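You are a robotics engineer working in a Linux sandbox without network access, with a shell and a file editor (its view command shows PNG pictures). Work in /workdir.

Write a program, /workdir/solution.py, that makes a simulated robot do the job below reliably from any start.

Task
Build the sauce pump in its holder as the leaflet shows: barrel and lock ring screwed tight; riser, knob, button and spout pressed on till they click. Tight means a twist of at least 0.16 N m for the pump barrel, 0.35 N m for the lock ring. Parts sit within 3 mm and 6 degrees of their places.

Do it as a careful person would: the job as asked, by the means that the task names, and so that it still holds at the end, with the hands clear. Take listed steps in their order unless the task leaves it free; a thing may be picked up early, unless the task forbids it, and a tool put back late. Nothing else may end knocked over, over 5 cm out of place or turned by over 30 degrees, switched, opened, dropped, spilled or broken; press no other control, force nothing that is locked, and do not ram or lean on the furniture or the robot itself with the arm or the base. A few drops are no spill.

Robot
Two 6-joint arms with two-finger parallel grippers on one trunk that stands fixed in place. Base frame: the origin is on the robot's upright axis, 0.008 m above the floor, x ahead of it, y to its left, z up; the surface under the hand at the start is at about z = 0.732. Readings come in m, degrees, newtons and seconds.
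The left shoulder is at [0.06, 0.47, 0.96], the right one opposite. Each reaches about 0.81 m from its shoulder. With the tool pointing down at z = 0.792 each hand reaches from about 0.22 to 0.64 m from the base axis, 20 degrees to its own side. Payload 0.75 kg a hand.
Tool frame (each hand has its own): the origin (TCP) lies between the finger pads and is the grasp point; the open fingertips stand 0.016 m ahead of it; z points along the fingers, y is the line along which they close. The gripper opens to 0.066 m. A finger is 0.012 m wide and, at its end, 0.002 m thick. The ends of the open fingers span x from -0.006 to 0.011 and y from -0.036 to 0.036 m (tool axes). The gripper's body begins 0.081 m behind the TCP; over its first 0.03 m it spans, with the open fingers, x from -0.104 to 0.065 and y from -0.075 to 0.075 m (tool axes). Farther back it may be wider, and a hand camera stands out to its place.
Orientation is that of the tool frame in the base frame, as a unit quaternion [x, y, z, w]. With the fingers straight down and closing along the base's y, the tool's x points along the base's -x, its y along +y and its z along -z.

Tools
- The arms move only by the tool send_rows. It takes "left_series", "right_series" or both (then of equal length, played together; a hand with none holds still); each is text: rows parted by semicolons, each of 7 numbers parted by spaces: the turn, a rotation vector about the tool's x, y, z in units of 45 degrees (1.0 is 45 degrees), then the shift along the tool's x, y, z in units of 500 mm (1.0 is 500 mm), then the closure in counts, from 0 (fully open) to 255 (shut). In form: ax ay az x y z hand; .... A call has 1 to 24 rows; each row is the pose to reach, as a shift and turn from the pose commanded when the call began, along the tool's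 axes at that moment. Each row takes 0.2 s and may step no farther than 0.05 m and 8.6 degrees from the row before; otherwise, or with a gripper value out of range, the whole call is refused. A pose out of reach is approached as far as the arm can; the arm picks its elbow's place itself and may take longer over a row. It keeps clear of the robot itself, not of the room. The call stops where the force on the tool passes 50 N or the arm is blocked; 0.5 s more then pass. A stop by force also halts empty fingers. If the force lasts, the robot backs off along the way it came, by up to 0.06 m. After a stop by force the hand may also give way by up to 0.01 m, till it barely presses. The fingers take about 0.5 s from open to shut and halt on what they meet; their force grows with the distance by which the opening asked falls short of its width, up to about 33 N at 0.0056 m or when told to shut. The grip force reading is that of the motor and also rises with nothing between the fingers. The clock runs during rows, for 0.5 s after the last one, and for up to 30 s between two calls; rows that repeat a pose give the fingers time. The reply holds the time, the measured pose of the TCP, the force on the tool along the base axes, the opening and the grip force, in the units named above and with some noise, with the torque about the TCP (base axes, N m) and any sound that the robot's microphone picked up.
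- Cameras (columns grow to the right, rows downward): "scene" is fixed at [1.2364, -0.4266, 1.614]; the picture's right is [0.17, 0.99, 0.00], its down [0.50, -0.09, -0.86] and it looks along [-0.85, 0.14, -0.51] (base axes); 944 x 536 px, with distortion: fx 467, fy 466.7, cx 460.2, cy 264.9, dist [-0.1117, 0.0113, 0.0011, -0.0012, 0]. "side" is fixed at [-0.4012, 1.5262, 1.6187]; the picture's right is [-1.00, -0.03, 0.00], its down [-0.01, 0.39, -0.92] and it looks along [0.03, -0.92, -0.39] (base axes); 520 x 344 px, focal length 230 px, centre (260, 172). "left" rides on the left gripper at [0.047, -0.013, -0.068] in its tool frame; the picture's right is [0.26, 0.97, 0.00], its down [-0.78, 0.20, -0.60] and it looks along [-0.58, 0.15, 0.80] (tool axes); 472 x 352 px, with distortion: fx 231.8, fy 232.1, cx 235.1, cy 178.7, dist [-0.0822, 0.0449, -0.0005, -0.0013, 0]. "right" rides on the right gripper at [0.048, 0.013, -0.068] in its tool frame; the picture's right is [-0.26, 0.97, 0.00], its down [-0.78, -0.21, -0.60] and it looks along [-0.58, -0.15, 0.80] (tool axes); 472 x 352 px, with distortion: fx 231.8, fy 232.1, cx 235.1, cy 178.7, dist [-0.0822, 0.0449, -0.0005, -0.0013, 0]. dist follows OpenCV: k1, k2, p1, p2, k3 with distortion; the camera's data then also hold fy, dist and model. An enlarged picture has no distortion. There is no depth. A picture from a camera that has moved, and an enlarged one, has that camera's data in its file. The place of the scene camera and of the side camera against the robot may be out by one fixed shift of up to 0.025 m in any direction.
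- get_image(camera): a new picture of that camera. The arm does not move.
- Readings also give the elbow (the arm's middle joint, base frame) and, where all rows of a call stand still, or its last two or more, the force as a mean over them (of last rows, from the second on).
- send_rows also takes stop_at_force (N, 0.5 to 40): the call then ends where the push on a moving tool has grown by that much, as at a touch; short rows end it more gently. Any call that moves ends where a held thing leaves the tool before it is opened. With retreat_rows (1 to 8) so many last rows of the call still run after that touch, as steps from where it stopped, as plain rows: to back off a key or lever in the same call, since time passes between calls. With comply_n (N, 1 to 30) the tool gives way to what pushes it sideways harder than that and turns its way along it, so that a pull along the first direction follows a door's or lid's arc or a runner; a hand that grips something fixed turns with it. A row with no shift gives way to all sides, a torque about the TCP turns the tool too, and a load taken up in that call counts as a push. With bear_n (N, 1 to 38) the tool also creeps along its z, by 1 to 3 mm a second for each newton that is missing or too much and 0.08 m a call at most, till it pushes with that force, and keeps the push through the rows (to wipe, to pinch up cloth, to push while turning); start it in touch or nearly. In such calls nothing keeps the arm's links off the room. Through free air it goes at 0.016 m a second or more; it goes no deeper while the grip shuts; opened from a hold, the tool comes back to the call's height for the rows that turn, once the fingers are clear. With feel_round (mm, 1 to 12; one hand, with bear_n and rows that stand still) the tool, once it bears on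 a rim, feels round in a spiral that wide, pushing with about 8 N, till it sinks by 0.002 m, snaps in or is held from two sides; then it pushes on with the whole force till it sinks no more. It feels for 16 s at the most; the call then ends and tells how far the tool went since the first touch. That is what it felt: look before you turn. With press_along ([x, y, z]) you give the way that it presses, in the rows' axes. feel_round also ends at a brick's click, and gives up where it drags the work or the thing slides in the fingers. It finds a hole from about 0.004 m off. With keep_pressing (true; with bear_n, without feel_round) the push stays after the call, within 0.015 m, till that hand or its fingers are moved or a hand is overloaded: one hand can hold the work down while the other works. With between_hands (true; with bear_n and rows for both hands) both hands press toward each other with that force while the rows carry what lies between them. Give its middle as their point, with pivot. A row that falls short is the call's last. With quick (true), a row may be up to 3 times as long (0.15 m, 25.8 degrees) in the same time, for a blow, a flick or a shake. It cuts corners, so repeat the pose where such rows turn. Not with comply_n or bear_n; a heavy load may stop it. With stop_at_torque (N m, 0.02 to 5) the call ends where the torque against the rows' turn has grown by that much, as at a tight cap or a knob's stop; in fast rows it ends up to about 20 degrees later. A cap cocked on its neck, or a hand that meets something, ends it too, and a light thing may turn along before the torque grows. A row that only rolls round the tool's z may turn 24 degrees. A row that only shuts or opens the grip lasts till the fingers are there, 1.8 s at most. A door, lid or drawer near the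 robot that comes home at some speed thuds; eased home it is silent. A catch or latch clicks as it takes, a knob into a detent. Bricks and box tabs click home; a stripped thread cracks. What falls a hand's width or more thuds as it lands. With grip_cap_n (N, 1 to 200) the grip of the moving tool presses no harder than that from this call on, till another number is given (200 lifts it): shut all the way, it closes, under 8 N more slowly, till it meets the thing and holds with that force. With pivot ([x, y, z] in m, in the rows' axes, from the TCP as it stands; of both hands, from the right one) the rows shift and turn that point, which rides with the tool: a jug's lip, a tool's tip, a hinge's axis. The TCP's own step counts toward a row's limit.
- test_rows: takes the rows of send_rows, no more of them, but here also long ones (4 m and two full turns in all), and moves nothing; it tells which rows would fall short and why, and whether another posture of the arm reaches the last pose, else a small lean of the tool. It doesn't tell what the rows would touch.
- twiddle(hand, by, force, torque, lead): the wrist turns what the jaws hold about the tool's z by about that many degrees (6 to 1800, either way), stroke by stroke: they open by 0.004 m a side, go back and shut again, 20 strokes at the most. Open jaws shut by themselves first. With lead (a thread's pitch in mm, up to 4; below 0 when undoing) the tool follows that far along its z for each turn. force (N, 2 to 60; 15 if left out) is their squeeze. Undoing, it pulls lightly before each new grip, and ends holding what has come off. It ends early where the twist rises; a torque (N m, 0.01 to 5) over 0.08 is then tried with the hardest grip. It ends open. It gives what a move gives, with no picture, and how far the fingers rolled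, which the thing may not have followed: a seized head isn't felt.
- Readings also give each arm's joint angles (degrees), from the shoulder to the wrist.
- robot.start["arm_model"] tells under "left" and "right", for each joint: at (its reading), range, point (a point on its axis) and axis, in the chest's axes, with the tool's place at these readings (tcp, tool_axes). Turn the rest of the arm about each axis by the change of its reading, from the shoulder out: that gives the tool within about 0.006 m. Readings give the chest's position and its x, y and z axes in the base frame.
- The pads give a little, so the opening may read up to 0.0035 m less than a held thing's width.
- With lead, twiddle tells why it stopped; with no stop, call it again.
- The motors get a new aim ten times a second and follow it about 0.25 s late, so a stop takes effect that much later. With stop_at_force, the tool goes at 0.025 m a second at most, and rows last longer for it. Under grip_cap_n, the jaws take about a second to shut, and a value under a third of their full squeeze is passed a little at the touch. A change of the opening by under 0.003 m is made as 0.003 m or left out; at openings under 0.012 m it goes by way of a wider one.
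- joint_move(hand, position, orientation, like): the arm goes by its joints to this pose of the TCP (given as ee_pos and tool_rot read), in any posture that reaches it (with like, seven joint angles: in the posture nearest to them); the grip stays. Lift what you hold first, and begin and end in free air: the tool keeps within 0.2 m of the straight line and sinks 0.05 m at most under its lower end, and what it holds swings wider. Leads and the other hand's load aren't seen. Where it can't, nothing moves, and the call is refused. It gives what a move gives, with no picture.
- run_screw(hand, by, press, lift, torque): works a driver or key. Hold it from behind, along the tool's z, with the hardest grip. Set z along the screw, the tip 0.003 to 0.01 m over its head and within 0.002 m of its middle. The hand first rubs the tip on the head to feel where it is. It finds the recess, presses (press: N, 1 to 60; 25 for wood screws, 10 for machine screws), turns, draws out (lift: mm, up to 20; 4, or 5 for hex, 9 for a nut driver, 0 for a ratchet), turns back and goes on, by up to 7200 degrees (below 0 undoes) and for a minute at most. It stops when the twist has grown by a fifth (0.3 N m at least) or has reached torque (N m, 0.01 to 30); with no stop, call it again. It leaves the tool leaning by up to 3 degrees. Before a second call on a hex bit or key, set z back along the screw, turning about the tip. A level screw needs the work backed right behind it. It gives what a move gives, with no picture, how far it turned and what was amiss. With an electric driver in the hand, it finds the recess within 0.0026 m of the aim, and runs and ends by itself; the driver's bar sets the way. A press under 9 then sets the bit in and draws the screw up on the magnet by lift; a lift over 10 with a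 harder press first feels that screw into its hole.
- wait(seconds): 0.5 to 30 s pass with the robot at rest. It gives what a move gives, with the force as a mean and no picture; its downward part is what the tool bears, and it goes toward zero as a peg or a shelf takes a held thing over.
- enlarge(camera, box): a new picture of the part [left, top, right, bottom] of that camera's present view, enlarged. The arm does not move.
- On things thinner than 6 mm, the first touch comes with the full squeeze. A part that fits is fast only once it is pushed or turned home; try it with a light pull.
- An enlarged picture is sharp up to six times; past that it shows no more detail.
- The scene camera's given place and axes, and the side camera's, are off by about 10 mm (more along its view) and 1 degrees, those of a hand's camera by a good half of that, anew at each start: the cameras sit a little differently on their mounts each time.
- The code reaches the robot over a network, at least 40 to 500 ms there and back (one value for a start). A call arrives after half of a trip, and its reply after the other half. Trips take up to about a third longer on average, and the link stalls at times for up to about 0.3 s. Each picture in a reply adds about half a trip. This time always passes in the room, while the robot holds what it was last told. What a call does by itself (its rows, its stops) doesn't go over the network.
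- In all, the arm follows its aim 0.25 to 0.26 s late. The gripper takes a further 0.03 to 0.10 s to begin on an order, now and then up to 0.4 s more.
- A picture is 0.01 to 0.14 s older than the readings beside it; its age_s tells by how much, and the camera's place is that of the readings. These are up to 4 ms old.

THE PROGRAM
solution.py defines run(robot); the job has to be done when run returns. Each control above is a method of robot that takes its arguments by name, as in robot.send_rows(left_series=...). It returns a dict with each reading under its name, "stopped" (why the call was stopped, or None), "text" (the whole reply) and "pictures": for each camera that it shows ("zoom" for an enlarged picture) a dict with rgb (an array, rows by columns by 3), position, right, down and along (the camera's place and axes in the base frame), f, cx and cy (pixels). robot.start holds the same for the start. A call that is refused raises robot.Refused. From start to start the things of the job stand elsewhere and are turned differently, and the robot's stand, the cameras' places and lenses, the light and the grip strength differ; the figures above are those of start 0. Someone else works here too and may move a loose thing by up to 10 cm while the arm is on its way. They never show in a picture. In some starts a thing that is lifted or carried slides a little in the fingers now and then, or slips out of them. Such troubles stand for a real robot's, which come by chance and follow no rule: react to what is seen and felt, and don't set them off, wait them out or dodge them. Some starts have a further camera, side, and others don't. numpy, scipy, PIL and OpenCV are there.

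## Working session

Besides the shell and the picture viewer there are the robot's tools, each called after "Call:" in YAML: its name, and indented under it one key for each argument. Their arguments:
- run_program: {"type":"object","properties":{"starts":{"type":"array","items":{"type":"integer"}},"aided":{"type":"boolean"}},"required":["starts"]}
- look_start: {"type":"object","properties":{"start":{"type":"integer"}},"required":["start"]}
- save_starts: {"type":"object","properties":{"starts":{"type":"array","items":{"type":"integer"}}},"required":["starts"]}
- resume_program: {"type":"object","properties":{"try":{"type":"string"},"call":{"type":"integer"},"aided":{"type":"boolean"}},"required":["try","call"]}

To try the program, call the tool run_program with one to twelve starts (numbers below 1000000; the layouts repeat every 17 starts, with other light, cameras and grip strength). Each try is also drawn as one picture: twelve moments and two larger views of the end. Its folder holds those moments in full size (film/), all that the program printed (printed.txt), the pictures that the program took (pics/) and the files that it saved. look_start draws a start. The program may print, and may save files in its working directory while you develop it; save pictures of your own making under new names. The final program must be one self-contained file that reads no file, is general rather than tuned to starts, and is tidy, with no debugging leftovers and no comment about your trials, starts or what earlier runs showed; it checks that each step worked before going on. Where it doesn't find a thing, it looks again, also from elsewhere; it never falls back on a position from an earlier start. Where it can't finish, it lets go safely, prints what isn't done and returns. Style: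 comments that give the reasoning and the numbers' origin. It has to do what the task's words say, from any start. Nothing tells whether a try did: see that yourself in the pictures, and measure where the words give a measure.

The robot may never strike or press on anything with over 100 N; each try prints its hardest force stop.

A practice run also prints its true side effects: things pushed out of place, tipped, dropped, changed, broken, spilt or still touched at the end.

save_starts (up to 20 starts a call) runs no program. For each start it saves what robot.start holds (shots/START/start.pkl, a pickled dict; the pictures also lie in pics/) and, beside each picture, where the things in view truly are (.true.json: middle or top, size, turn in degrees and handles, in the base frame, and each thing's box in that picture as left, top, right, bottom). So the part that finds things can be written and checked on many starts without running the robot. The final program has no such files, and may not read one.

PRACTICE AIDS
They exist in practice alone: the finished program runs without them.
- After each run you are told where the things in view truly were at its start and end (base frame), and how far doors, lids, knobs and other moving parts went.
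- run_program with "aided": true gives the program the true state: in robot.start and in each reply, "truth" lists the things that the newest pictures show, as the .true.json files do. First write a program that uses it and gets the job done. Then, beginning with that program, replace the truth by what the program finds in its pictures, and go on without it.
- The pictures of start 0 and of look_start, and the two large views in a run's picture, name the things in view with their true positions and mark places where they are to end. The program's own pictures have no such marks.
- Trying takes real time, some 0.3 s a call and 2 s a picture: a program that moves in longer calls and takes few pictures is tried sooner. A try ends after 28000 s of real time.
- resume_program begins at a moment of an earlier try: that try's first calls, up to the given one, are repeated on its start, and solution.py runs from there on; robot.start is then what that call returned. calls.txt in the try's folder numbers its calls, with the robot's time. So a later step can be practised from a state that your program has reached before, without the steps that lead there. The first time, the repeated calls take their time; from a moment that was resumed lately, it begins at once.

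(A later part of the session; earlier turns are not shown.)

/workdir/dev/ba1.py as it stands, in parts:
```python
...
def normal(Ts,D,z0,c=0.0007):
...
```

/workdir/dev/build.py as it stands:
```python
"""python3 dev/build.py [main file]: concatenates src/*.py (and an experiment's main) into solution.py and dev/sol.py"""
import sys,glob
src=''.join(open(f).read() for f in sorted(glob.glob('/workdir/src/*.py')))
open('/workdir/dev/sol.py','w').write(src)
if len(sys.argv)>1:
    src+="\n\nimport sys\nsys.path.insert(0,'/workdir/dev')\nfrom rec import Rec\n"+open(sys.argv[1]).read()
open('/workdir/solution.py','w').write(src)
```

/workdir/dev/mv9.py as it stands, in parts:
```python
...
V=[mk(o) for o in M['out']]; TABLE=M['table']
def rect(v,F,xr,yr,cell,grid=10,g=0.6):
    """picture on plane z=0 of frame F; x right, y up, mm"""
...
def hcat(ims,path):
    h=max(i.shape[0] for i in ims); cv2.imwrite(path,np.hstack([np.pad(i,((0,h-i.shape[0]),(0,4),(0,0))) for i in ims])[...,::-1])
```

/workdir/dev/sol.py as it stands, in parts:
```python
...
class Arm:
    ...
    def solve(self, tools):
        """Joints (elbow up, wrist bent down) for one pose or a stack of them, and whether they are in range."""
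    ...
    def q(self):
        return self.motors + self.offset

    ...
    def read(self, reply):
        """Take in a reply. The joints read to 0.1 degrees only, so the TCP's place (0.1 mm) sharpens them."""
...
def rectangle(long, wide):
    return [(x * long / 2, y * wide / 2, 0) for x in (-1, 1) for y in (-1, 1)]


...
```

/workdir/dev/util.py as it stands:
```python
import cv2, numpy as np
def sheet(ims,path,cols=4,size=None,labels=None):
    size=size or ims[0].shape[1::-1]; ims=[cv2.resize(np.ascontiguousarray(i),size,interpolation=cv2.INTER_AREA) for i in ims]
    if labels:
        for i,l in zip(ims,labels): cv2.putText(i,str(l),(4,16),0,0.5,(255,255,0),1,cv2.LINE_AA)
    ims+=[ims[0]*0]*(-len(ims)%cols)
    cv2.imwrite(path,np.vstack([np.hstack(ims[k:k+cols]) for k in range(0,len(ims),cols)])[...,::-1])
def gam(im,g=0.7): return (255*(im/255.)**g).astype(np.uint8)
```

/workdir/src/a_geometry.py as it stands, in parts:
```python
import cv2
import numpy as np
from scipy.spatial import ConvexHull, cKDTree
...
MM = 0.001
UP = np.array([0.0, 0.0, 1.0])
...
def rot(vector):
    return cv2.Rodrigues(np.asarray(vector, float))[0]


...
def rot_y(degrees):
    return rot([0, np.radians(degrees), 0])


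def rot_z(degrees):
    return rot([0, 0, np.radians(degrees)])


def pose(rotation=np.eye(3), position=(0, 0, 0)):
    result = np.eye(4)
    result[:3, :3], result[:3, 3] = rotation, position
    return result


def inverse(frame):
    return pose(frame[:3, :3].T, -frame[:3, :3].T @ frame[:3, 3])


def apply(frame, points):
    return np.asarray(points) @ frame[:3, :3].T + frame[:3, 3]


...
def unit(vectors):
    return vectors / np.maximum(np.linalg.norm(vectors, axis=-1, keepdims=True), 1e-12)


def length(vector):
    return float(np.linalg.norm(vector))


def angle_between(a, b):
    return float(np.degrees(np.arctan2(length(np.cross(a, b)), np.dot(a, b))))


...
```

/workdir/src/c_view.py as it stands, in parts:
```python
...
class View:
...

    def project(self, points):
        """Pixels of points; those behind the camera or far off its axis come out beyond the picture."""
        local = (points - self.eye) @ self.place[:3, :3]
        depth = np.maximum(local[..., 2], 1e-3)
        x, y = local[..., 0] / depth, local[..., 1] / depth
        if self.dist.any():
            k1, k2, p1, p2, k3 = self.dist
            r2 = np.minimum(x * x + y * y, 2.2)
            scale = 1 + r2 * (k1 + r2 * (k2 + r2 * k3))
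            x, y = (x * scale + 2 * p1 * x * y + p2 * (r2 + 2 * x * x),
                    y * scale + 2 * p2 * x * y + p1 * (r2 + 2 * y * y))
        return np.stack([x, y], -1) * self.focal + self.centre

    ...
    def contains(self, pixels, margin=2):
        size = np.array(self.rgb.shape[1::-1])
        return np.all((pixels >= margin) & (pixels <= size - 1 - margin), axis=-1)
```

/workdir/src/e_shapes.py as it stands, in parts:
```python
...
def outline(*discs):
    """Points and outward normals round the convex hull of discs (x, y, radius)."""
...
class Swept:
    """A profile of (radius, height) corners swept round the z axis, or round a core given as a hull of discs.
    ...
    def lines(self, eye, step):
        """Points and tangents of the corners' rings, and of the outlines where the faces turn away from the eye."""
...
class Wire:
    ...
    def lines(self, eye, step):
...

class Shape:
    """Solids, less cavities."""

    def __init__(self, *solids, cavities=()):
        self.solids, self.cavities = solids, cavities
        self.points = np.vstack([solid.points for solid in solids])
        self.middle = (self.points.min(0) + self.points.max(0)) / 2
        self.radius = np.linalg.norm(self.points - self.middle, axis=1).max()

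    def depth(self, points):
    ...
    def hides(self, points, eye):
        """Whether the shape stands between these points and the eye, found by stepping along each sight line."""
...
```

View /workdir/tmp/a.png

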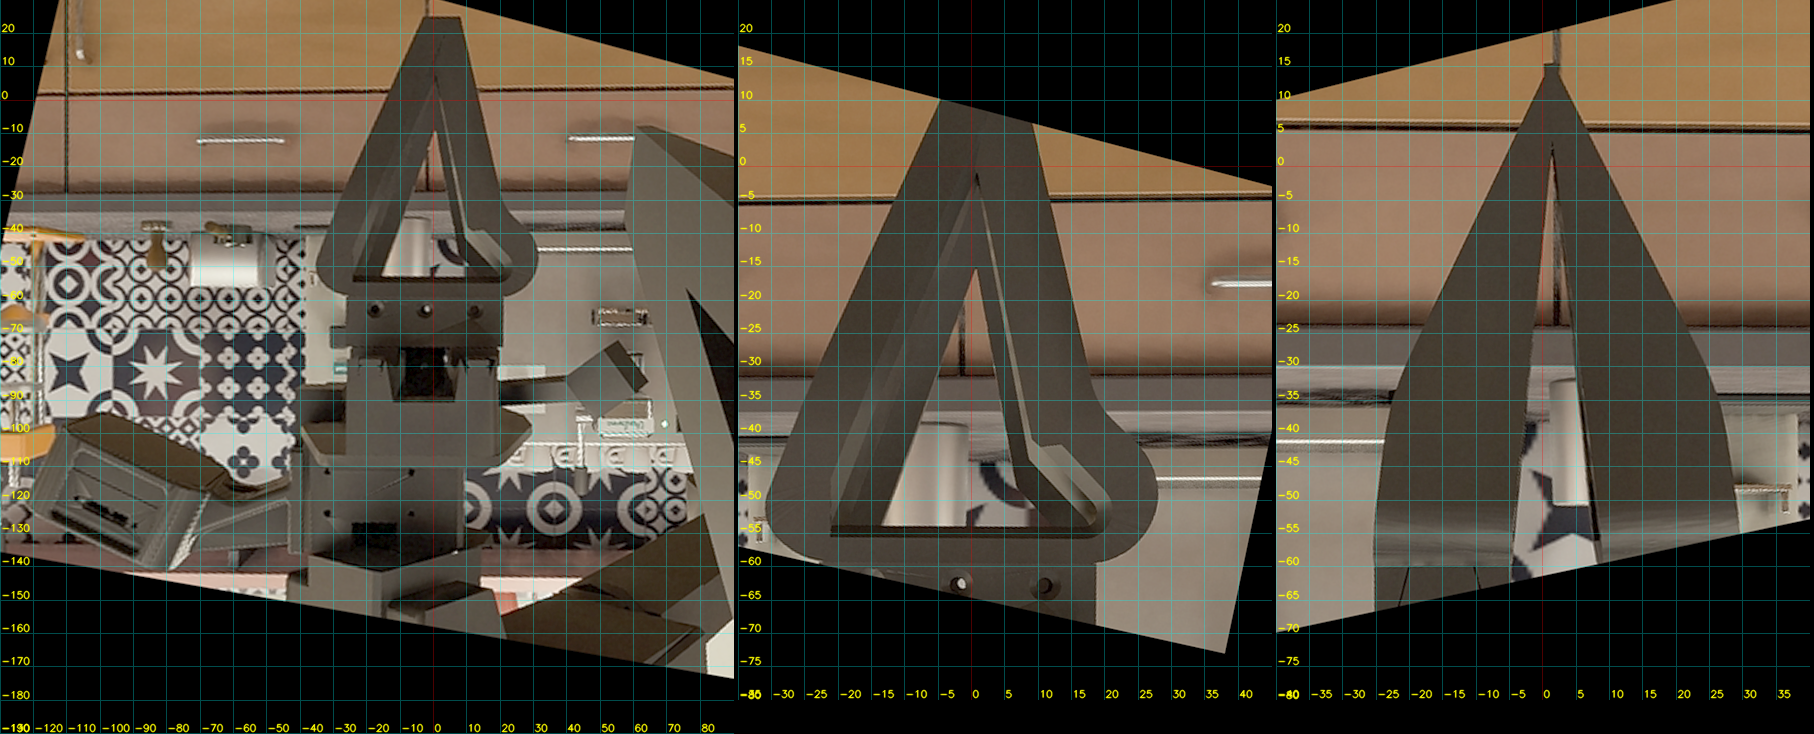

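```bash
cd /workdir && cat > src/h_fit.py <<'E'


# ---------------------------------------------------------------- fitting shapes to pictures

def edge_field(rgb, blur=0.7):
    """Per pixel the colour gradient as a vector of doubled angle, so that both senses of an edge count alike."""
    # The root evens out the contrast on black and on white parts.
    shades = cv2.GaussianBlur(np.sqrt(rgb.astype(np.float32) + 4), (0, 0), blur)
    gx, gy = (cv2.Sobel(shades, cv2.CV_32F, dx, 1 - dx, scale=1 / 8) for dx in (1, 0))
    field = np.dstack([(gx * gx - gy * gy).sum(-1), (2 * gx * gy).sum(-1)])
    return field / np.sqrt(np.hypot(field[..., :1], field[..., 1:]) + 1e-9)


def sample(image, pixels):
    """Values of an image at an array of rows by columns by 2 pixels."""
    return cv2.remap(image, pixels.astype(np.float32), None, cv2.INTER_LINEAR)


class Sighting:
    """The lines of a shape that one view should show, and how their pixels move when the shape moves."""

    def __init__(self, view, shape, place, moves, hiders):
        self.view = view
        eye = apply(inverse(place), view.eye)
        self.pixel = length(eye - shape.middle) / view.focal[0]
        points, tangents = shape.lines(eye, max(shape.radius / 25, 2.5 * self.pixel))
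        keep = np.nonzero(view.contains(view.project(apply(place, points)), 4))[0]
        for other, its_place in [(shape, place), *view.hiders, *hiders]:
            back = inverse(its_place)
            keep = keep[~other.hides(apply(back @ place, points[keep]), apply(back, view.eye))]
        self.points, self.tangents = points[keep], tangents[keep]
        self.follow(place, moves)

    def follow(self, place, moves):
        view, points = self.view, apply(place, self.points)
        self.pixels = view.project(points)
        ahead = unit(view.project(points + 0.1 * MM * self.tangents @ place[:3, :3].T) - self.pixels)
        self.across = np.c_[-ahead[:, 1], ahead[:, 0]]
        self.doubled = np.c_[self.across[:, 0] ** 2 - self.across[:, 1] ** 2, 2 * self.across.prod(1)]
        self.slopes = np.stack([view.project(apply(move, points)) - self.pixels for move in moves], -1) * 100

    def support(self, changes, blur):
        """For each change of pose, how well the lines then lie on edges, give or take blur (metres)."""
        field = self.view.edges
        strength = np.hypot(field[..., :1], field[..., 1:])
        field = cv2.GaussianBlur(field / (strength + 0.3), (0, 0), max(blur / self.pixel, 0.5))
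        every = slice(None, None, len(self.points) // 150 + 1)
        pixels = self.pixels[every] + np.einsum("pak,ck->cpa", self.slopes[every], changes)
        return (sample(field, pixels) * self.doubled[every]).sum(-1).mean(-1)

    def edges_near(self, reach):
        """Edges met across each line within reach (pixels): their offsets and how sure each is (0 to 1)."""
        offsets = np.arange(-reach - 3, reach + 3.1, 0.75)
        field = sample(self.view.edges, self.pixels[:, None] + offsets[:, None] * self.across[:, None])
        along = (field * self.doubled[:, None]).sum(-1)
        strength = np.maximum(along - 1.2 * np.sqrt(np.maximum((field ** 2).sum(-1) - along ** 2, 0)), 0)
        before, here, after = strength[:, :-2], strength[:, 1:-1], strength[:, 2:]
        # Sharpening leaves weak echoes beside each strong edge.
        strongest = cv2.dilate(here, np.ones((1, 9)))
        sure = (here > before) * (here >= after) * here ** 2 / (here ** 2 + 0.15 * strongest ** 2 + 0.012)
        shift = 0.375 * (after - before) / np.maximum(2 * here - before - after, 1e-6)
        return offsets[1:-1] + np.clip(shift, -0.4, 0.4), sure


def fit(shape, place, views, spread, frame=None, hiders=(), search=True):
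    """The pose near place that best lays the shape's lines on the views' edges, and the share of lines met.

    spread says how far off place may be along (mm) and about (degrees) the axes of frame.
    """
    frame = pose(position=apply(place, shape.middle)) if frame is None else frame
    spread = np.r_[np.array(spread[:3]) * MM, np.radians(spread[3:])]

    def moved(change):
        return frame @ pose(rot(change[3:] * spread[3:]), change[:3] * spread[:3]) @ inverse(frame)

    def look(change):
        seen = [Sighting(view, shape, moved(change) @ place, moves, hiders) for view in views]
        return [sighting for sighting in seen if len(sighting.points) >= 8]

    moves, change = [moved(0.01 * step) for step in np.eye(6)], np.zeros(6)
    sightings = look(change)
    if not sightings:
        return place, 0.0
    width = max(spread[:3].max(), spread[3:].max() * shape.radius)
    if search:
        # Random poses, drawn ever closer round the best ones so far.
        chance, best = np.random.default_rng(0), np.zeros((1, 6))
        for scale in (1, 0.4, 0.16):
            changes = best[chance.integers(len(best), size=1200)] + scale * chance.normal(size=(1200, 6))
            support = sum(sighting.support(changes, 0.2 * scale * width) for sighting in sightings)
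            best = changes[np.argsort(-support * np.exp(-0.01 * (changes ** 2).sum(1)))[:8]]
        change, width = best[0], 0.25 * width
        sightings = look(change) or sightings
    for tolerance in (width, width / 2, width / 4, 0, 0, 0, 0):
        information, pull, met = np.eye(6), -change, []
        for sighting in sightings:
            sighting.follow(moved(change) @ place, moves)
            # The shapes are measured to about 0.2 mm.
            sigma = max(max(tolerance, 0.25 * MM) / sighting.pixel, 0.9)
            offsets, sure = sighting.edges_near(3 * sigma)
            chances = sure * np.exp(-0.5 * (offsets / sigma) ** 2)
            total = chances.sum(1)
            slopes = np.einsum("pak,pa->pk", sighting.slopes, sighting.across)
            # Neighbouring points err alike, so a view counts as 40 measurements at the most.
            weight = min(1, 40 / len(total)) / sigma ** 2 / (total + 0.15)
            information += slopes.T @ (slopes * (weight * total)[:, None])
            pull = pull + slopes.T @ (weight * (chances * offsets).sum(1))
            met.append(chances.max(1))
        change = change + 1.2 * np.linalg.solve(information, pull)
    return moved(change) @ place, float(np.concatenate(met).mean())
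E
python3 - <<'E'
import re
p='/workdir/src/c_view.py'; s=open(p).read()
s=s.replace('''    def project(self, points):''','''    @cached_property
    def edges(self):
        return edge_field(self.rgb)

    def project(self, points):''')
open(p,'w').write(s)
p='/workdir/src/a_geometry.py'; s=open(p).read()
s=s.replace('import cv2\n','from functools import cached_property\n\nimport cv2\n',1)
open(p,'w').write(s)
p='/workdir/src/e_shapes.py'; s=open(p).read()
s=s.replace('''class Shape:
''','''class Hull:
    """A convex solid, of which no lines are used."""

    def __init__(self, corners):
        self.points = np.array(corners, float) * MM
        self.faces = np.unique(ConvexHull(self.points).equations.round(6), axis=0)

    def depth(self, points):
        return (points @ self.faces[:, :3].T + self.faces[:, 3]).max(-1)


class Shape:
''')
open(p,'w').write(s)
E
cat > src/g_gripper.py <<'E'


# ---------------------------------------------------------------- the gripper
# Measured in pictures that one hand took of the other. Sections are (z, x from, x to, y from, y to) in tool axes.

def lofted(*sections):
    return Hull([(x, y, z) for z, *spans in sections for x in spans[:2] for y in spans[2:]])


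FINGER_SECTIONS = ((15.5, -2.5, 7.2, 0, 2), (-35, -25, 20, 3.5, 22), (-50, -31, 28, 5, 25), (-75, -28, 20, 5, 25))
FINGERS = {side: Shape(lofted(*[(z, x0, x1, side * y0, side * y1) for z, x0, x1, y0, y1 in FINGER_SECTIONS]))
           for side in (1, -1)}
HAND_BODY = Shape(lofted((-75, -42, 28, -75, 75), (-110, -42, 28, -75, 75)),
                  lofted((-70, 28, 66, -25, 25), (-96, 28, 66, -25, 25)),
                  lofted((-93, -108, -100, -23, 23), (-115, -120, -42, -23, 23), (-141, -85, -42, -23, 23)),
                  lofted((-110, -45, 30, -35, 35), (-230, -40, 40, -35, 35)))


def fingers_at(tool, gap):
    return [(shape, tool @ pose(position=[0, side * gap / 2, 0])) for side, shape in FINGERS.items()]
E
python3 dev/build.py
cat >> dev/mv9.py <<'E'
for v in V: v.hiders=fingers_at(v.tool,v.gap)
def overlay(v,things,hiders=(),scale=2,g=0.7):
    im=cv2.resize(gam(v.rgb,g),None,fx=scale,fy=scale,interpolation=cv2.INTER_CUBIC)
    for sh,P in things:
        s=Sighting(v,sh,P,[np.eye(4)],hiders)
        for p in s.pixels: cv2.circle(im,tuple(np.round(((p+0.5)*scale-0.5)*8).astype(int)),8,(0,255,255),-1,cv2.LINE_AA,3)
    return im
def heat(views,places,rr,zz,core=((0,0,0),),cell=0.1):
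    """edge support of the rings (r,z)"""
    c,n=outline(*core); c,n=c[::12],n[::12]
    r,z=np.meshgrid(np.arange(*rr,cell)*MM,np.arange(zz[1],zz[0],-cell)*MM); tot=0
    for v,P in zip(views,places):
        f=v.edges; f=f/(np.hypot(f[...,:1],f[...,1:])+0.35); acc=0
        for ck,nk in zip(c,n):
            X=apply(P,np.stack([ck[0]+r*nk[0],ck[1]+r*nk[1],z],-1)); p=v.project(X)
            t=unit(v.project(X+1e-4*(P[:3,:3]@[-nk[1],nk[0],0]))-p)
            d=np.stack([t[...,1]**2-t[...,0]**2,-2*t[...,0]*t[...,1]],-1)
            s=sample(f,p); a=(s*d).sum(-1); acc=acc+np.maximum(a-2*np.sqrt(np.maximum((s**2).sum(-1)-a*a,0)),0)
        tot=tot+acc/len(c)
    tot/=len(views)
    from scipy.ndimage import maximum_filter
    pk=np.argwhere((tot==maximum_filter(tot,7))&(tot>0.07)); pk=sorted(pk,key=lambda k:-tot[tuple(k)])[:22]
    print('  '+' '.join(f"({r[tuple(k)]*1e3:.1f},{z[tuple(k)]*1e3:.1f}:{tot[tuple(k)]*100:.0f})" for k in pk))
    return tot
E
cat > tmp/m1.py <<'E'
import sys,time; sys.path.insert(0,'/workdir/dev')
from mv9 import *
def up(x,y,yaw=0): return pose(rot_z(yaw),[x,y,TABLE])
S={'guide':(Shape(Swept([(5,0),(17.5,0),(17.5,10),(21,10),(21,14),(10.5,14),(10.5,24),(5,24)])),up(.35,.151),[5,6,7]),
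'lock':(Shape(Swept([(21.5,0),(28,0),(28,22),(13,22),(13,19),(21.5,19)])),up(.484,.354),[11,12,13]),
'ring':(Shape(Swept([(5,0),(12,0),(12,9),(5,9)])),up(.251,-.091),[24,25,26]),
'knob':(Shape(Swept([(0,0),(10,0),(10,12),(21,15),(21,23),(13.5,23),(13.5,17),(0,17)])),up(.324,-.052),[29,30,31]),
'button':(Shape(Swept([(0,0),(13,0),(13,12.5),(10.5,15),(0,15)])),up(.645,-.374),[32,33]),
'piston':(Shape(Swept([(0,0),(17.5,0),(17.5,12),(4.5,12),(4.5,96),(3.5,96),(3.5,106),(0,106)])),up(.398,-.056),[18,19,20]),
}
ims=[]
for n,(sh,P,ids) in S.items():
    vs=[V[i] for i in ids]; t=time.time()
    Q,sc=fit(sh,P,vs,(3,3,.5,.1,.1,.01)); print(n,((Q-P)[:3,3]*1e3).round(2),round(sc,2),round(time.time()-t,2))
    Qs=[fit(sh,Q,[v],(.4,.4,.05,.01,.01,.01),frame=pose(v.place[:3,:3],Q[:3,3]),search=False)[0] for v in vs]
    top=sh.points[:,2].max()*1e3
    heat(vs,Qs,(2,sh.points[:,0].max()*1e3+2),(-2,top+2),cell=0.1 if top<50 else 0.2)
    ims.append(overlay(vs[-1],[(sh,Qs[-1])]))
sheet(ims,'/workdir/tmp/a.png',cols=3,size=(630,468))
E
python3 tmp/m1.py
```

```text
guide [ 2.93  1.53 -0.7 ] 0.48 0.24
  (5.1,23.3:59) (20.8,13.9:57) (5.9,23.9:48) (10.6,23.9:45) (11.0,23.5:43) (21.1,11.5:30) (21.2,10.5:29) (5.1,21.6:29) (5.9,22.5:28) (5.1,25.2:26) (5.1,21.0:26) (20.4,17.1:23) (4.9,17.6:22) (11.0,13.7:21) (10.7,25.5:21) (5.6,17.4:20) (5.1,19.7:20) (11.0,14.4:19) (4.8,14.9:19) (4.8,5.4:18) (17.0,-0.0:18) (11.1,21.9:18)
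lock [ 0.5   3.19 -0.05] 0.42 0.23
  (12.2,22.1:48) (27.2,22.2:46) (13.0,23.2:41) (13.0,22.3:40) (27.0,23.1:38) (13.1,21.0:27) (12.1,24.0:23) (28.0,19.3:23) (28.3,18.8:22) (27.6,20.4:20) (12.8,19.3:17) (28.6,16.4:15) (13.5,18.9:14) (28.3,0.2:13) (13.9,11.0:13) (13.0,15.5:13) (13.7,11.6:13) (28.8,15.0:13) (12.8,18.0:12) (12.8,17.5:12) (13.3,14.9:12) (25.6,20.7:12)
ring [4.56 1.86 1.06] 0.51 0.2
  (5.0,8.6:58) (12.0,8.9:57) (5.9,9.4:49) (12.0,0.7:27) (5.9,8.1:24) (12.1,6.9:23) (12.1,5.7:23) (5.0,6.4:22) (5.0,5.8:22) (5.9,7.6:22) (5.0,9.8:20) (12.7,1.1:19) (4.9,4.6:18) (12.6,1.7:18) (5.0,10.5:17) (4.8,1.5:17) (4.8,3.3:16) (4.8,2.2:16) (12.1,2.3:15) (5.5,4.4:14) (5.6,1.8:14) (5.5,3.8:14)
knob [4.72 3.1  0.57] 0.54 0.23
  (20.9,22.9:49) (20.5,23.3:47) (13.4,22.6:45) (14.2,23.3:41) (20.8,15.2:26) (14.3,22.1:26) (21.1,18.5:25) (21.1,21.1:25) (21.0,19.9:23) (13.4,18.8:23) (13.3,19.3:22) (14.0,15.0:19) (12.4,19.1:19) (14.0,18.5:19) (13.5,17.9:18) (13.5,23.8:18) (13.6,20.3:17) (14.1,17.5:17) (12.5,24.1:16) (11.8,24.3:15) (14.6,15.0:15) (14.6,20.1:14)
button [6.3  4.09 0.93] 0.57 0.14
  (10.4,15.0:52) (12.9,12.4:49) (12.8,0.8:27) (12.3,-0.3:24) (14.7,13.3:12) (13.8,13.7:12) (14.6,0.9:11) (5.9,9.4:11) (5.2,8.9:11) (10.8,-0.5:10) (11.2,11.6:9) (10.3,11.2:9) (9.5,10.9:9) (8.0,10.3:9) (11.6,10.5:9) (7.4,10.0:8) (8.5,10.5:8) (9.0,-1.5:8) (9.4,-1.9:8) (8.5,-1.7:7) (12.8,16.0:7) (2.7,5.8:7)
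piston [ 4.76  2.81 -1.  ] 0.42 0.18
  (17.4,17.0:55) (17.6,12.0:40) (17.8,9.6:37) (17.6,4.2:32) (2.0,107.4:24) (4.8,95.4:17) (17.6,-1.8:16) (4.6,92.0:14) (4.6,18.0:14) (3.8,96.4:13) (3.0,106.2:13) (2.0,95.2:12) (3.8,33.2:12) (5.8,19.0:12) (3.0,101.6:12) (2.8,99.6:11) (4.2,25.8:11) (3.4,104.4:10) (17.8,31.6:10) (17.8,34.0:10) (15.2,31.2:10) (13.0,8.6:10)
```

View /workdir/tmp/a.png

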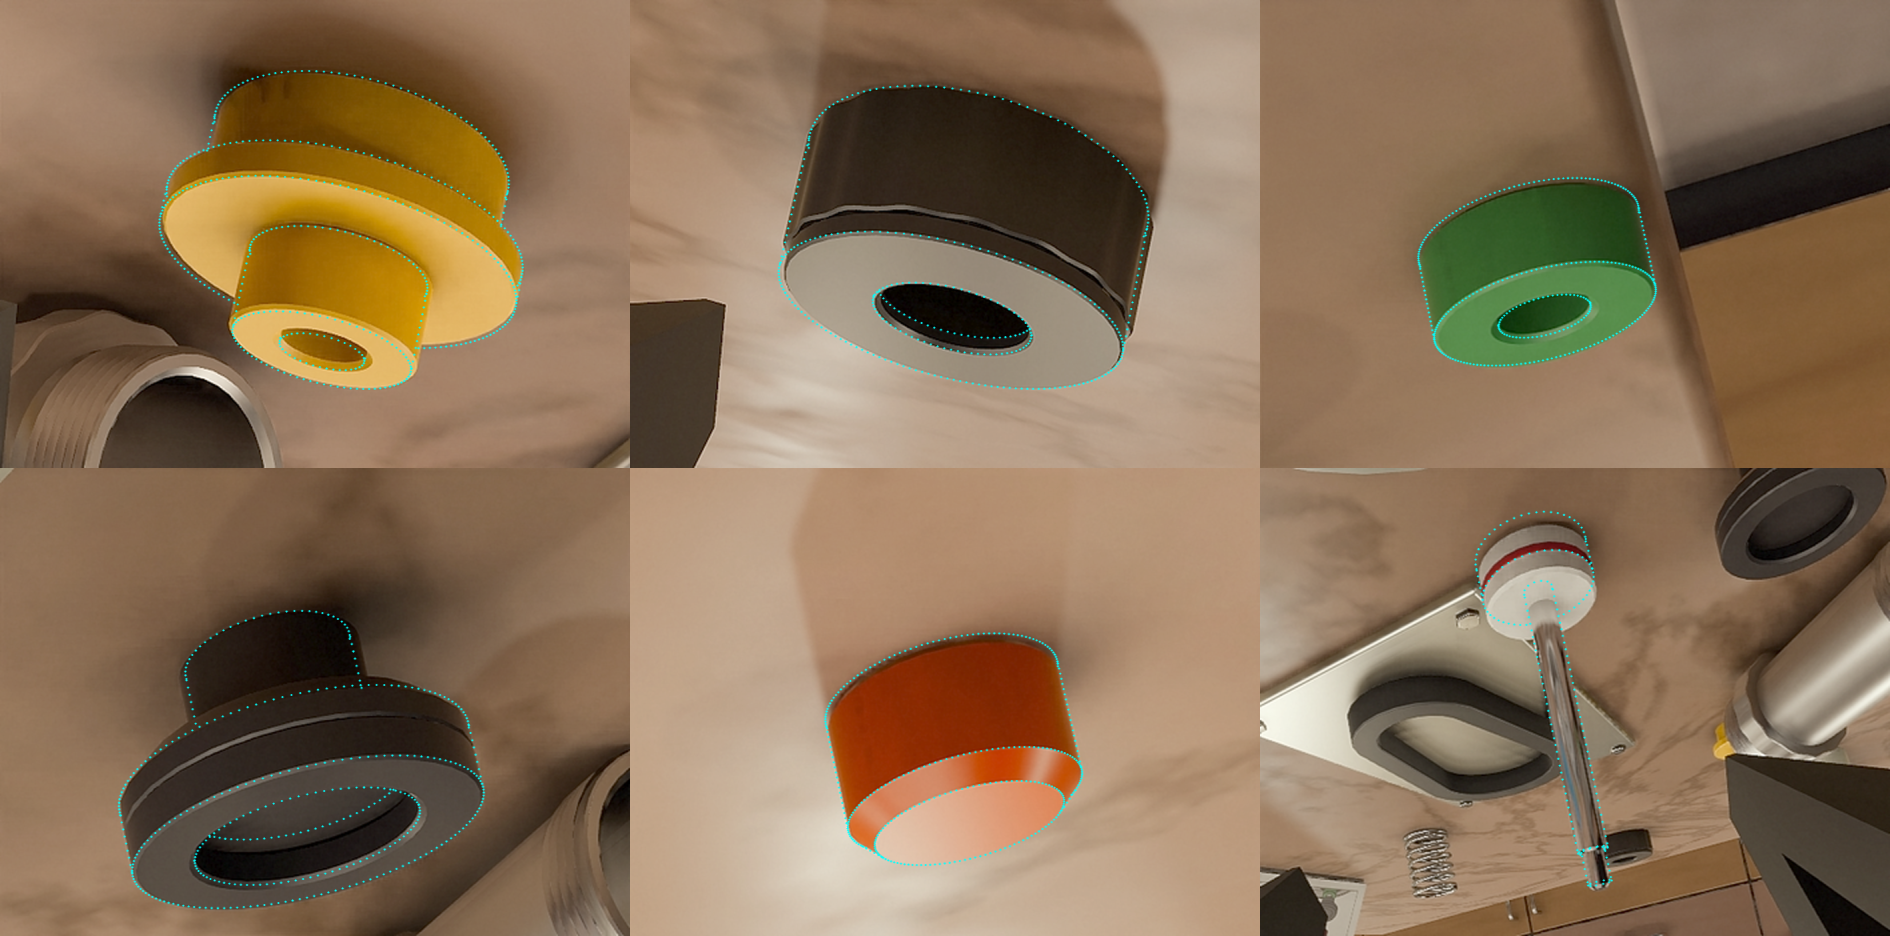

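```bash
cd /workdir && cat > tmp/m2.py <<'E'
import sys,time; sys.path.insert(0,'/workdir/dev')
from mv9 import *
def conv(x,y,z=0): return np.array([x+0.0039-0.009*y,y+0.0075*(x-0.03),TABLE+z])
def top(x,y,z,yaw): return pose(rot_z(yaw+0.5),conv(x,y,z))
def lying(c,yaw,tilt,v):
    a=rot_z(yaw+.5)@rot_y(tilt)@UP; n=unit(v.eye-c); n=unit(n-a*(a@n))
    return pose(np.column_stack([np.cross(a,n),a,n]),c)
a=rect(V[0],top(.311,.306,.034,107+90),(-35,35),(-62,62),0.15,5)
b=rect(V[14],top(.475,.03,.02,0),(-80,80),(-100,100),0.24)
c=rect(V[21],top(.369,-.186,.002,0),(-82,82),(-85,85),0.22)
hcat([a,b,c],'/workdir/tmp/a.png')
import json
for i in (8,27,28,34,35): 
    v=V[i]; print(i,v.eye.round(3))
cb=conv(.311,.051,.025); cr=conv(.595,-.039,.015)
a=rect(V[8],top(.311,.051,.025,0),(-60,60),(-60,60),0.2)
b=rect(V[28],top(.595,-.039,.015,0),(-60,60),(-60,60),0.2)
c=rect(V[34],top(.619,-.291,.014,0),(-50,50),(-60,60),0.2)
hcat([a,b,c],'/workdir/tmp/b.png')
E
python3 tmp/m2.py
```

```text
8 [0.304 0.062 0.958]
27 [ 0.47  -0.047  0.902]
28 [ 0.514 -0.204  0.827]
34 [ 0.497 -0.254  0.902]
35 [ 0.487 -0.416  0.827]
```

View /workdir/tmp/a.png

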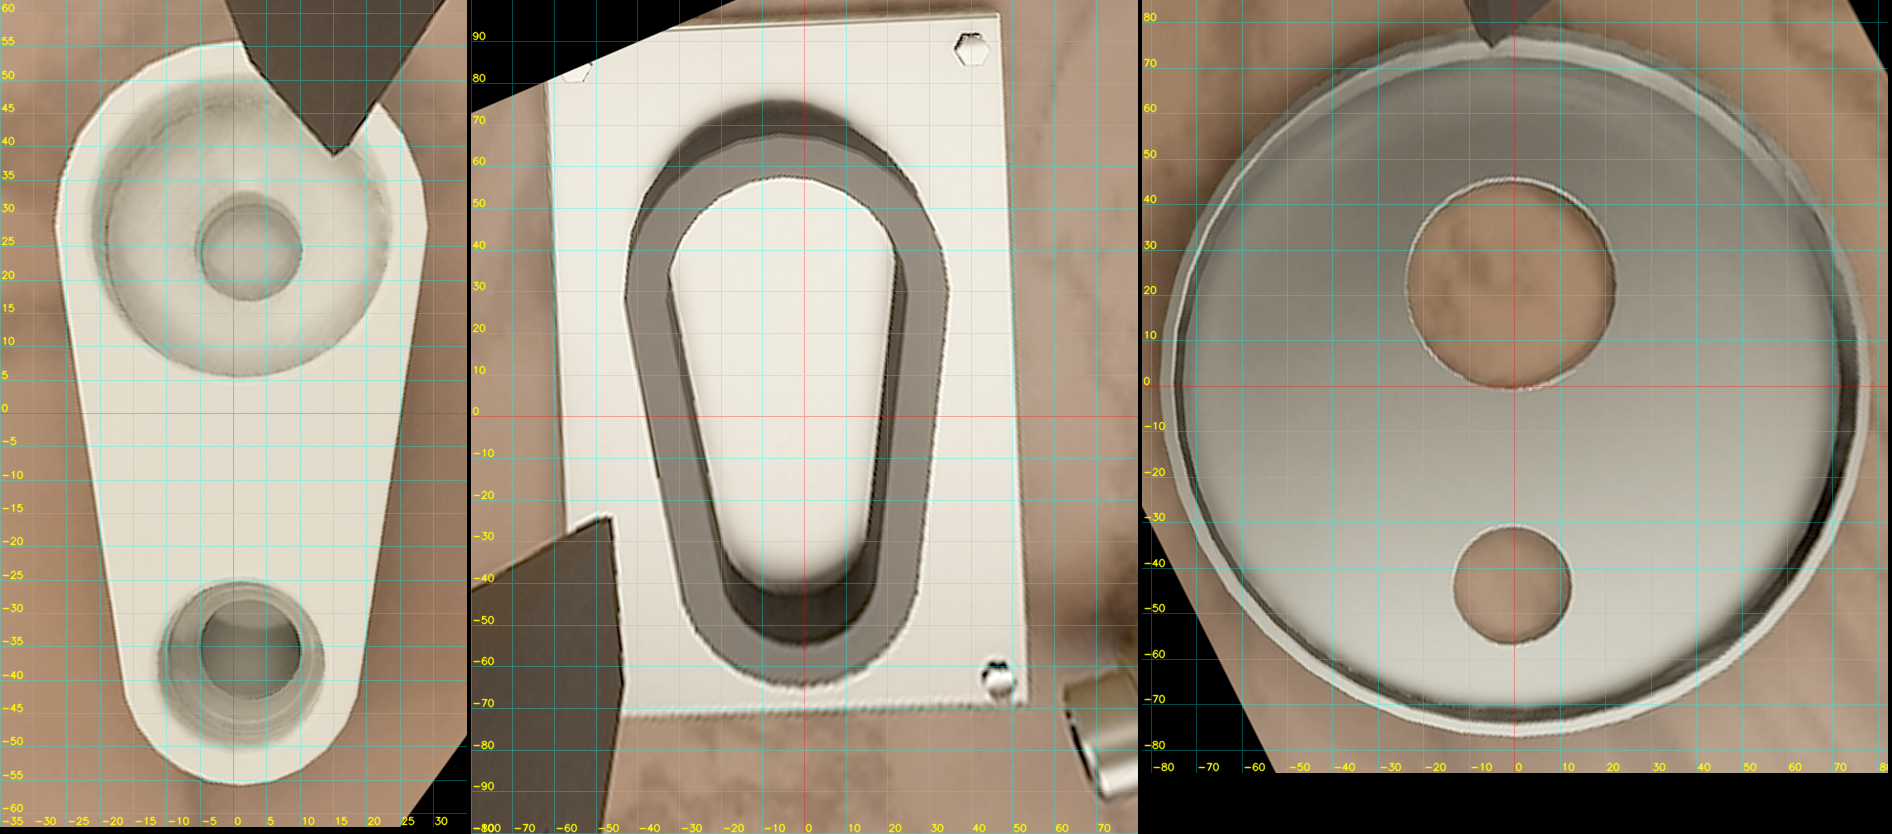

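View /workdir/tmp/b.png

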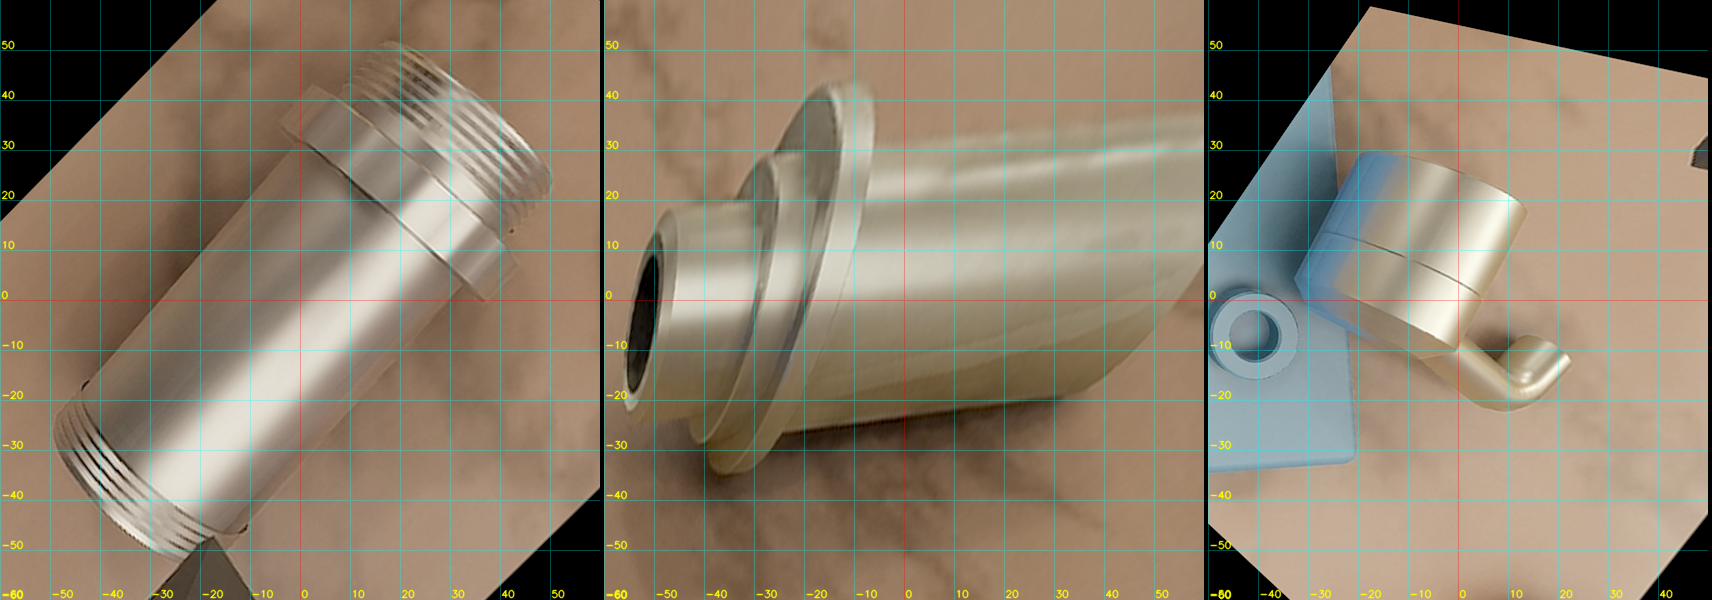

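```bash
cd /workdir && cat > dev/dims.py <<'E'
import sys,time; sys.path.insert(0,'/workdir/dev')
from mv9 import *
def conv(x,y,z=0): return np.array([x+0.0039-0.009*y,y+0.0075*(x-0.03),TABLE+z])
def up(x,y,yaw=0): return pose(rot_z(yaw+.5),conv(x,y))
def lie(x,y,z,yaw,tilt,h,roll=0):
    R=rot_z(yaw)@rot_y(tilt)@rot_z(roll); return pose(R,conv(x,y,z)-R[:,2]*h*MM)
def met(sh,Qs,vs,tol):
    t=[]
    for v,Q in zip(vs,Qs):
        s=Sighting(v,sh,Q,[np.eye(4)],()); sg=max(tol*MM/s.pixel,.9); o,su=s.edges_near(3*sg); t.append((su*np.exp(-.5*(o/sg)**2)).max(1).mean())
    return np.mean(t)
def tune(name,make,p,P,vs,spread,fixed='',rounds=((3,.6),(1.2,.3),(.5,.2))):
    p=dict(p); Q=P
    for rng,tol in rounds:
        sh=make(**p); Q,sc=fit(sh,Q,vs,spread)
        Qs=[fit(sh,Q,[v],(.5,.5,.1,.01,.01,.01),frame=pose(v.place[:3,:3],apply(Q,sh.middle)),search=False)[0] for v in vs]
        for k in p:
            if k in fixed.split(): continue
            xs=p[k]+np.linspace(-rng,rng,11); s=[met(make(**{**p,k:x}),Qs,vs,tol)-0.001*((x-p[k])/rng)**2 for x in xs]
            p[k]=round(float(xs[np.argmax(s)]),2)
    sh=make(**p); Q,sc=fit(sh,Q,vs,spread)
    Qs=[fit(sh,Q,[v],(.5,.5,.1,.01,.01,.01),frame=pose(v.place[:3,:3],apply(Q,sh.middle)),search=False) for v in vs]
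    print(name,' '.join(f'{k}={x:.1f}' for k,x in p.items()),'|',round(sc,2),[round(q[1],2) for q in Qs],'z',round((Q[2,3]-TABLE)*1e3,1),'tilt',round(angle_between(Q[:3,2],UP),1),flush=True)
    return [overlay(v,[(sh,q[0])]) for v,q in zip(vs,Qs)]
E
cat > tmp/m3.py <<'E'
import sys; sys.path.insert(0,'/workdir/dev')
from dims import *
Swept.CELL=0.25*MM
U=(3,3,.5,.1,.1,.01); Y=(3,3,.5,.1,.1,3); L=(4,4,2,3,3,3)
ims=[]
if sys.argv[1]=='a':
  ims+=tune('piston',lambda R,h,o1,o2,rb,hb,r,hs,rt,H:Shape(Swept([(0,0),(R,0),(R,o1),(R,o2),(R,h),(rb,h),(rb,hb),(r,hb),(r,hs),(rt,hs),(rt,H-1),(rt-1,H),(0,H)])),dict(R=17.5,h=18,o1=7.5,o2=11,rb=4.6,hb=28,r=4.5,hs=96,rt=3.2,H=106),up(.398,-.056),V[18:21],U,'H')[1:]
  ims+=tune('barrel',lambda r,ri,t1,rc,c0,c1,rt,t2,H:Shape(Swept([(ri,0),(r,0),(r,t1),(r,c0),(rc,c0),(rc,c1),(rt,c1),(rt,H),(ri,H)])),dict(r=21.5,ri=18,t1=9,rc=26.5,c0=76,c1=84,rt=21.5,t2=0,H=101),lie(.311,.051,.025,49,86,50.5),V[8:11],L,'H t2')
  ims+=tune('riser',lambda r,ri,rc,c0,c1,r2,h2,rs,H:Shape(Swept([(ri,0),(r,0),(r,c0),(rc,c0),(rc,c1),(r2,c1),(r2,h2),(rs,h2),(rs,H-1),(rs-1,H),(ri,H)])),dict(r=11.8,ri=6,rc=16,c0=80,c1=84,r2=11.5,h2=92,rs=9,H=109),lie(.595,-.039,.015,192,87,54.5),V[27:29],L,'H')
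  ims+=tune('lid',lambda R,ri,t,H,x1,r1,x2,r2:Shape(Swept([(0,0),(R,0),(R,H),(ri,H),(ri,t),(0,t)]),cavities=[Swept([(0,-2),(r,-2),(r,0),(r,t),(r,t+2),(0,t+2)],at=(x,0,0)) for x,r in((x1,r1),(x2,r2))]),dict(R=75,ri=72.5,t=2,H=14,x1=-22,r1=22.8,x2=44,r2=13),up(.369,-.186,-90),V[21:24],Y,'H',((1,.5),(.5,.3)))[:2]
else:
  ims+=tune('block',lambda R,r,a,da,b,db,s,s2,d2:Shape(Swept([(0,0),(r,0),(r,34),(0,34)],core=[(0,0,R-r),(66,0,0)]),cavities=[Swept([(0,34-da-6),(s,34-da-6),(s,34-da),(a,34-da),(a,34),(a,36),(0,36)]),Swept([(0,34-db-d2),(s2,34-db-d2),(s2,34-db),(b,34-db),(b,34),(b,36),(0,36)],at=(66,0,0))]),dict(R=28,r=18,a=22.3,da=12,b=12.5,db=16,s=7.8,s2=7.8,d2=10),up(.311,.306,107)@pose(position=[-.028,0,0]),V[0:3],Y)
  ims+=tune('holder',lambda t,H,ri,ro,l,w,x:Shape(Swept([(0,0),(.01,0),(.01,t),(0,t)],core=rectangle(l,w),at=(x,0,0)),Swept([(ri,t),(ro,t),(ro,H-.8),(ro-.8,H),(ri+.8,H),(ri,H-.8)],core=[(0,0,10),(66,0,0)])),dict(t=4,H=19,ri=18.7,ro=28.5,l=172,w=116,x=28),up(.47,.06,-88),[V[14],V[15],V[20],V[19]],Y)[:3]
  ims+=tune('guide',lambda rp,hp,R,hf,rb,ri:Shape(Swept([(ri,0),(rp,0),(rp,hp),(R,hp),(R,hf),(rb,hf),(rb,23.6),(rb-.4,24),(ri+.8,24),(ri,23.2)])),dict(rp=17.4,hp=10.5,R=21,hf=14,rb=11,ri=5.1),up(.35,.151),V[5:8],U,'',((1,.3),(.5,.2)))[1:]
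  ims+=tune('knob',lambda rs,h0,h1,g,ri,d:Shape(Swept([(0,0),(rs,0),(rs,h0),(21,h1),(21,g),(21,22.6),(20.5,23),(ri+.8,23),(ri,22.2),(ri,d),(0,d)])),dict(rs=10,h0=12,h1=15,g=18,ri=13.4,d=18),up(.324,-.052),V[29:32],U,'',((2,.3),(.5,.2)))[2:]
sheet(ims,f'/workdir/tmp/{sys.argv[1]}.png',cols=3,size=(630,468))
E
(python3 tmp/m3.py a & python3 tmp/m3.py b; wait)
```

```text
block R=27.8 r=17.9 a=23.0 da=15.7 b=12.8 db=16.7 s=8.9 s2=8.5 d2=6.5 | 0.59 [0.68, 0.67, 0.68] z -0.7 tilt 0.1
holder t=6.6 H=18.4 ri=18.7 ro=29.7 l=173.8 w=116.5 x=28.0 | 0.43 [0.67, 0.48, 0.47, 0.49] z -0.5 tilt 0.3
guide rp=17.0 hp=10.3 R=20.9 hf=13.6 rb=11.0 ri=5.1 | 0.59 [0.73, 0.74, 0.74] z -0.9 tilt 0.1
knob rs=10.8 h0=11.2 h1=15.0 g=17.7 ri=13.4 d=18.4 | 0.68 [0.73, 0.66, 0.75] z 1.0 tilt 0.1/workdir/dev/sol.py:453: RuntimeWarning: invalid value encountered in divide
  share = np.clip(offset @ (b - a) / ((b - a) @ (b - a)), 0, 1)
Traceback (most recent call last):
  File "/workdir/tmp/m3.py", line 7, in <module>
    ims+=tune('piston',lambda R,h,o1,o2,rb,hb,r,hs,rt,H:Shape(Swept([(0,0),(R,0),(R,o1),(R,o2),(R,h),(rb,h),(rb,hb),(r,hb),(r,hs),(rt,hs),(rt,H-1),(rt-1,H),(0,H)])),dict(R=17.5,h=18,o1=7.5,o2=11,rb=4.6,hb=28,r=4.5,hs=96,rt=3.2,H=106),up(.398,-.056),V[18:21],U,'H')[1:]
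         ~~~~^^^^^^^^^^^^^^^^^^^^^^^^^^^^^^^^^^^^^^^^^^^^^^^^^^^^^^^^^^^^^^^^^^^^^^^^^^^^^^^^^^^^^^^^^^^^^^^^^^^^^^^^^^^^^^^^^^^^^^^^^^^^^^^^^^^^^^^^^^^^^^^^^^^^^^^^^^^^^^^^^^^^^^^^^^^^^^^^^^^^^^^^^^^^^^^^^^^^^^^^^^^^^^^^^^^^^^^^^^^^^^^^^^^^^^^^^^^^^^^^^^^^^^^^^^^
  File "/workdir/dev/dims.py", line 19, in tune
    xs=p[k]+np.linspace(-rng,rng,11); s=[met(make(**{**p,k:x}),Qs,vs,tol)-0.001*((x-p[k])/rng)**2 for x in xs]
                                         ~~~^^^^^^^^^^^^^^^^^^^^^^^^^^^^^
  File "/workdir/dev/dims.py", line 10, in met
    s=Sighting(v,sh,Q,[np.eye(4)],()); sg=max(tol*MM/s.pixel,.9); o,su=s.edges_near(3*sg); t.append((su*np.exp(-.5*(o/sg)**2)).max(1).mean())
                                                                       ~~~~~~~~~~~~^^^^^^
  File "/workdir/dev/sol.py", line 651, in edges_near
    field = sample(self.view.edges, self.pixels[:, None] + offsets[:, None] * self.across[:, None])
  File "/workdir/dev/sol.py", line 613, in sample
    return cv2.remap(image, pixels.astype(np.float32), None, cv2.INTER_LINEAR)
           ~~~~~~~~~^^^^^^^^^^^^^^^^^^^^^^^^^^^^^^^^^^^^^^^^^^^^^^^^^^^^^^^^^^
cv2.error: OpenCV(4.12.0) /io/opencv/modules/imgproc/src/imgwarp.cpp:1703: error: (-215:Assertion failed) !_map1.empty() in function 'remap'
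```

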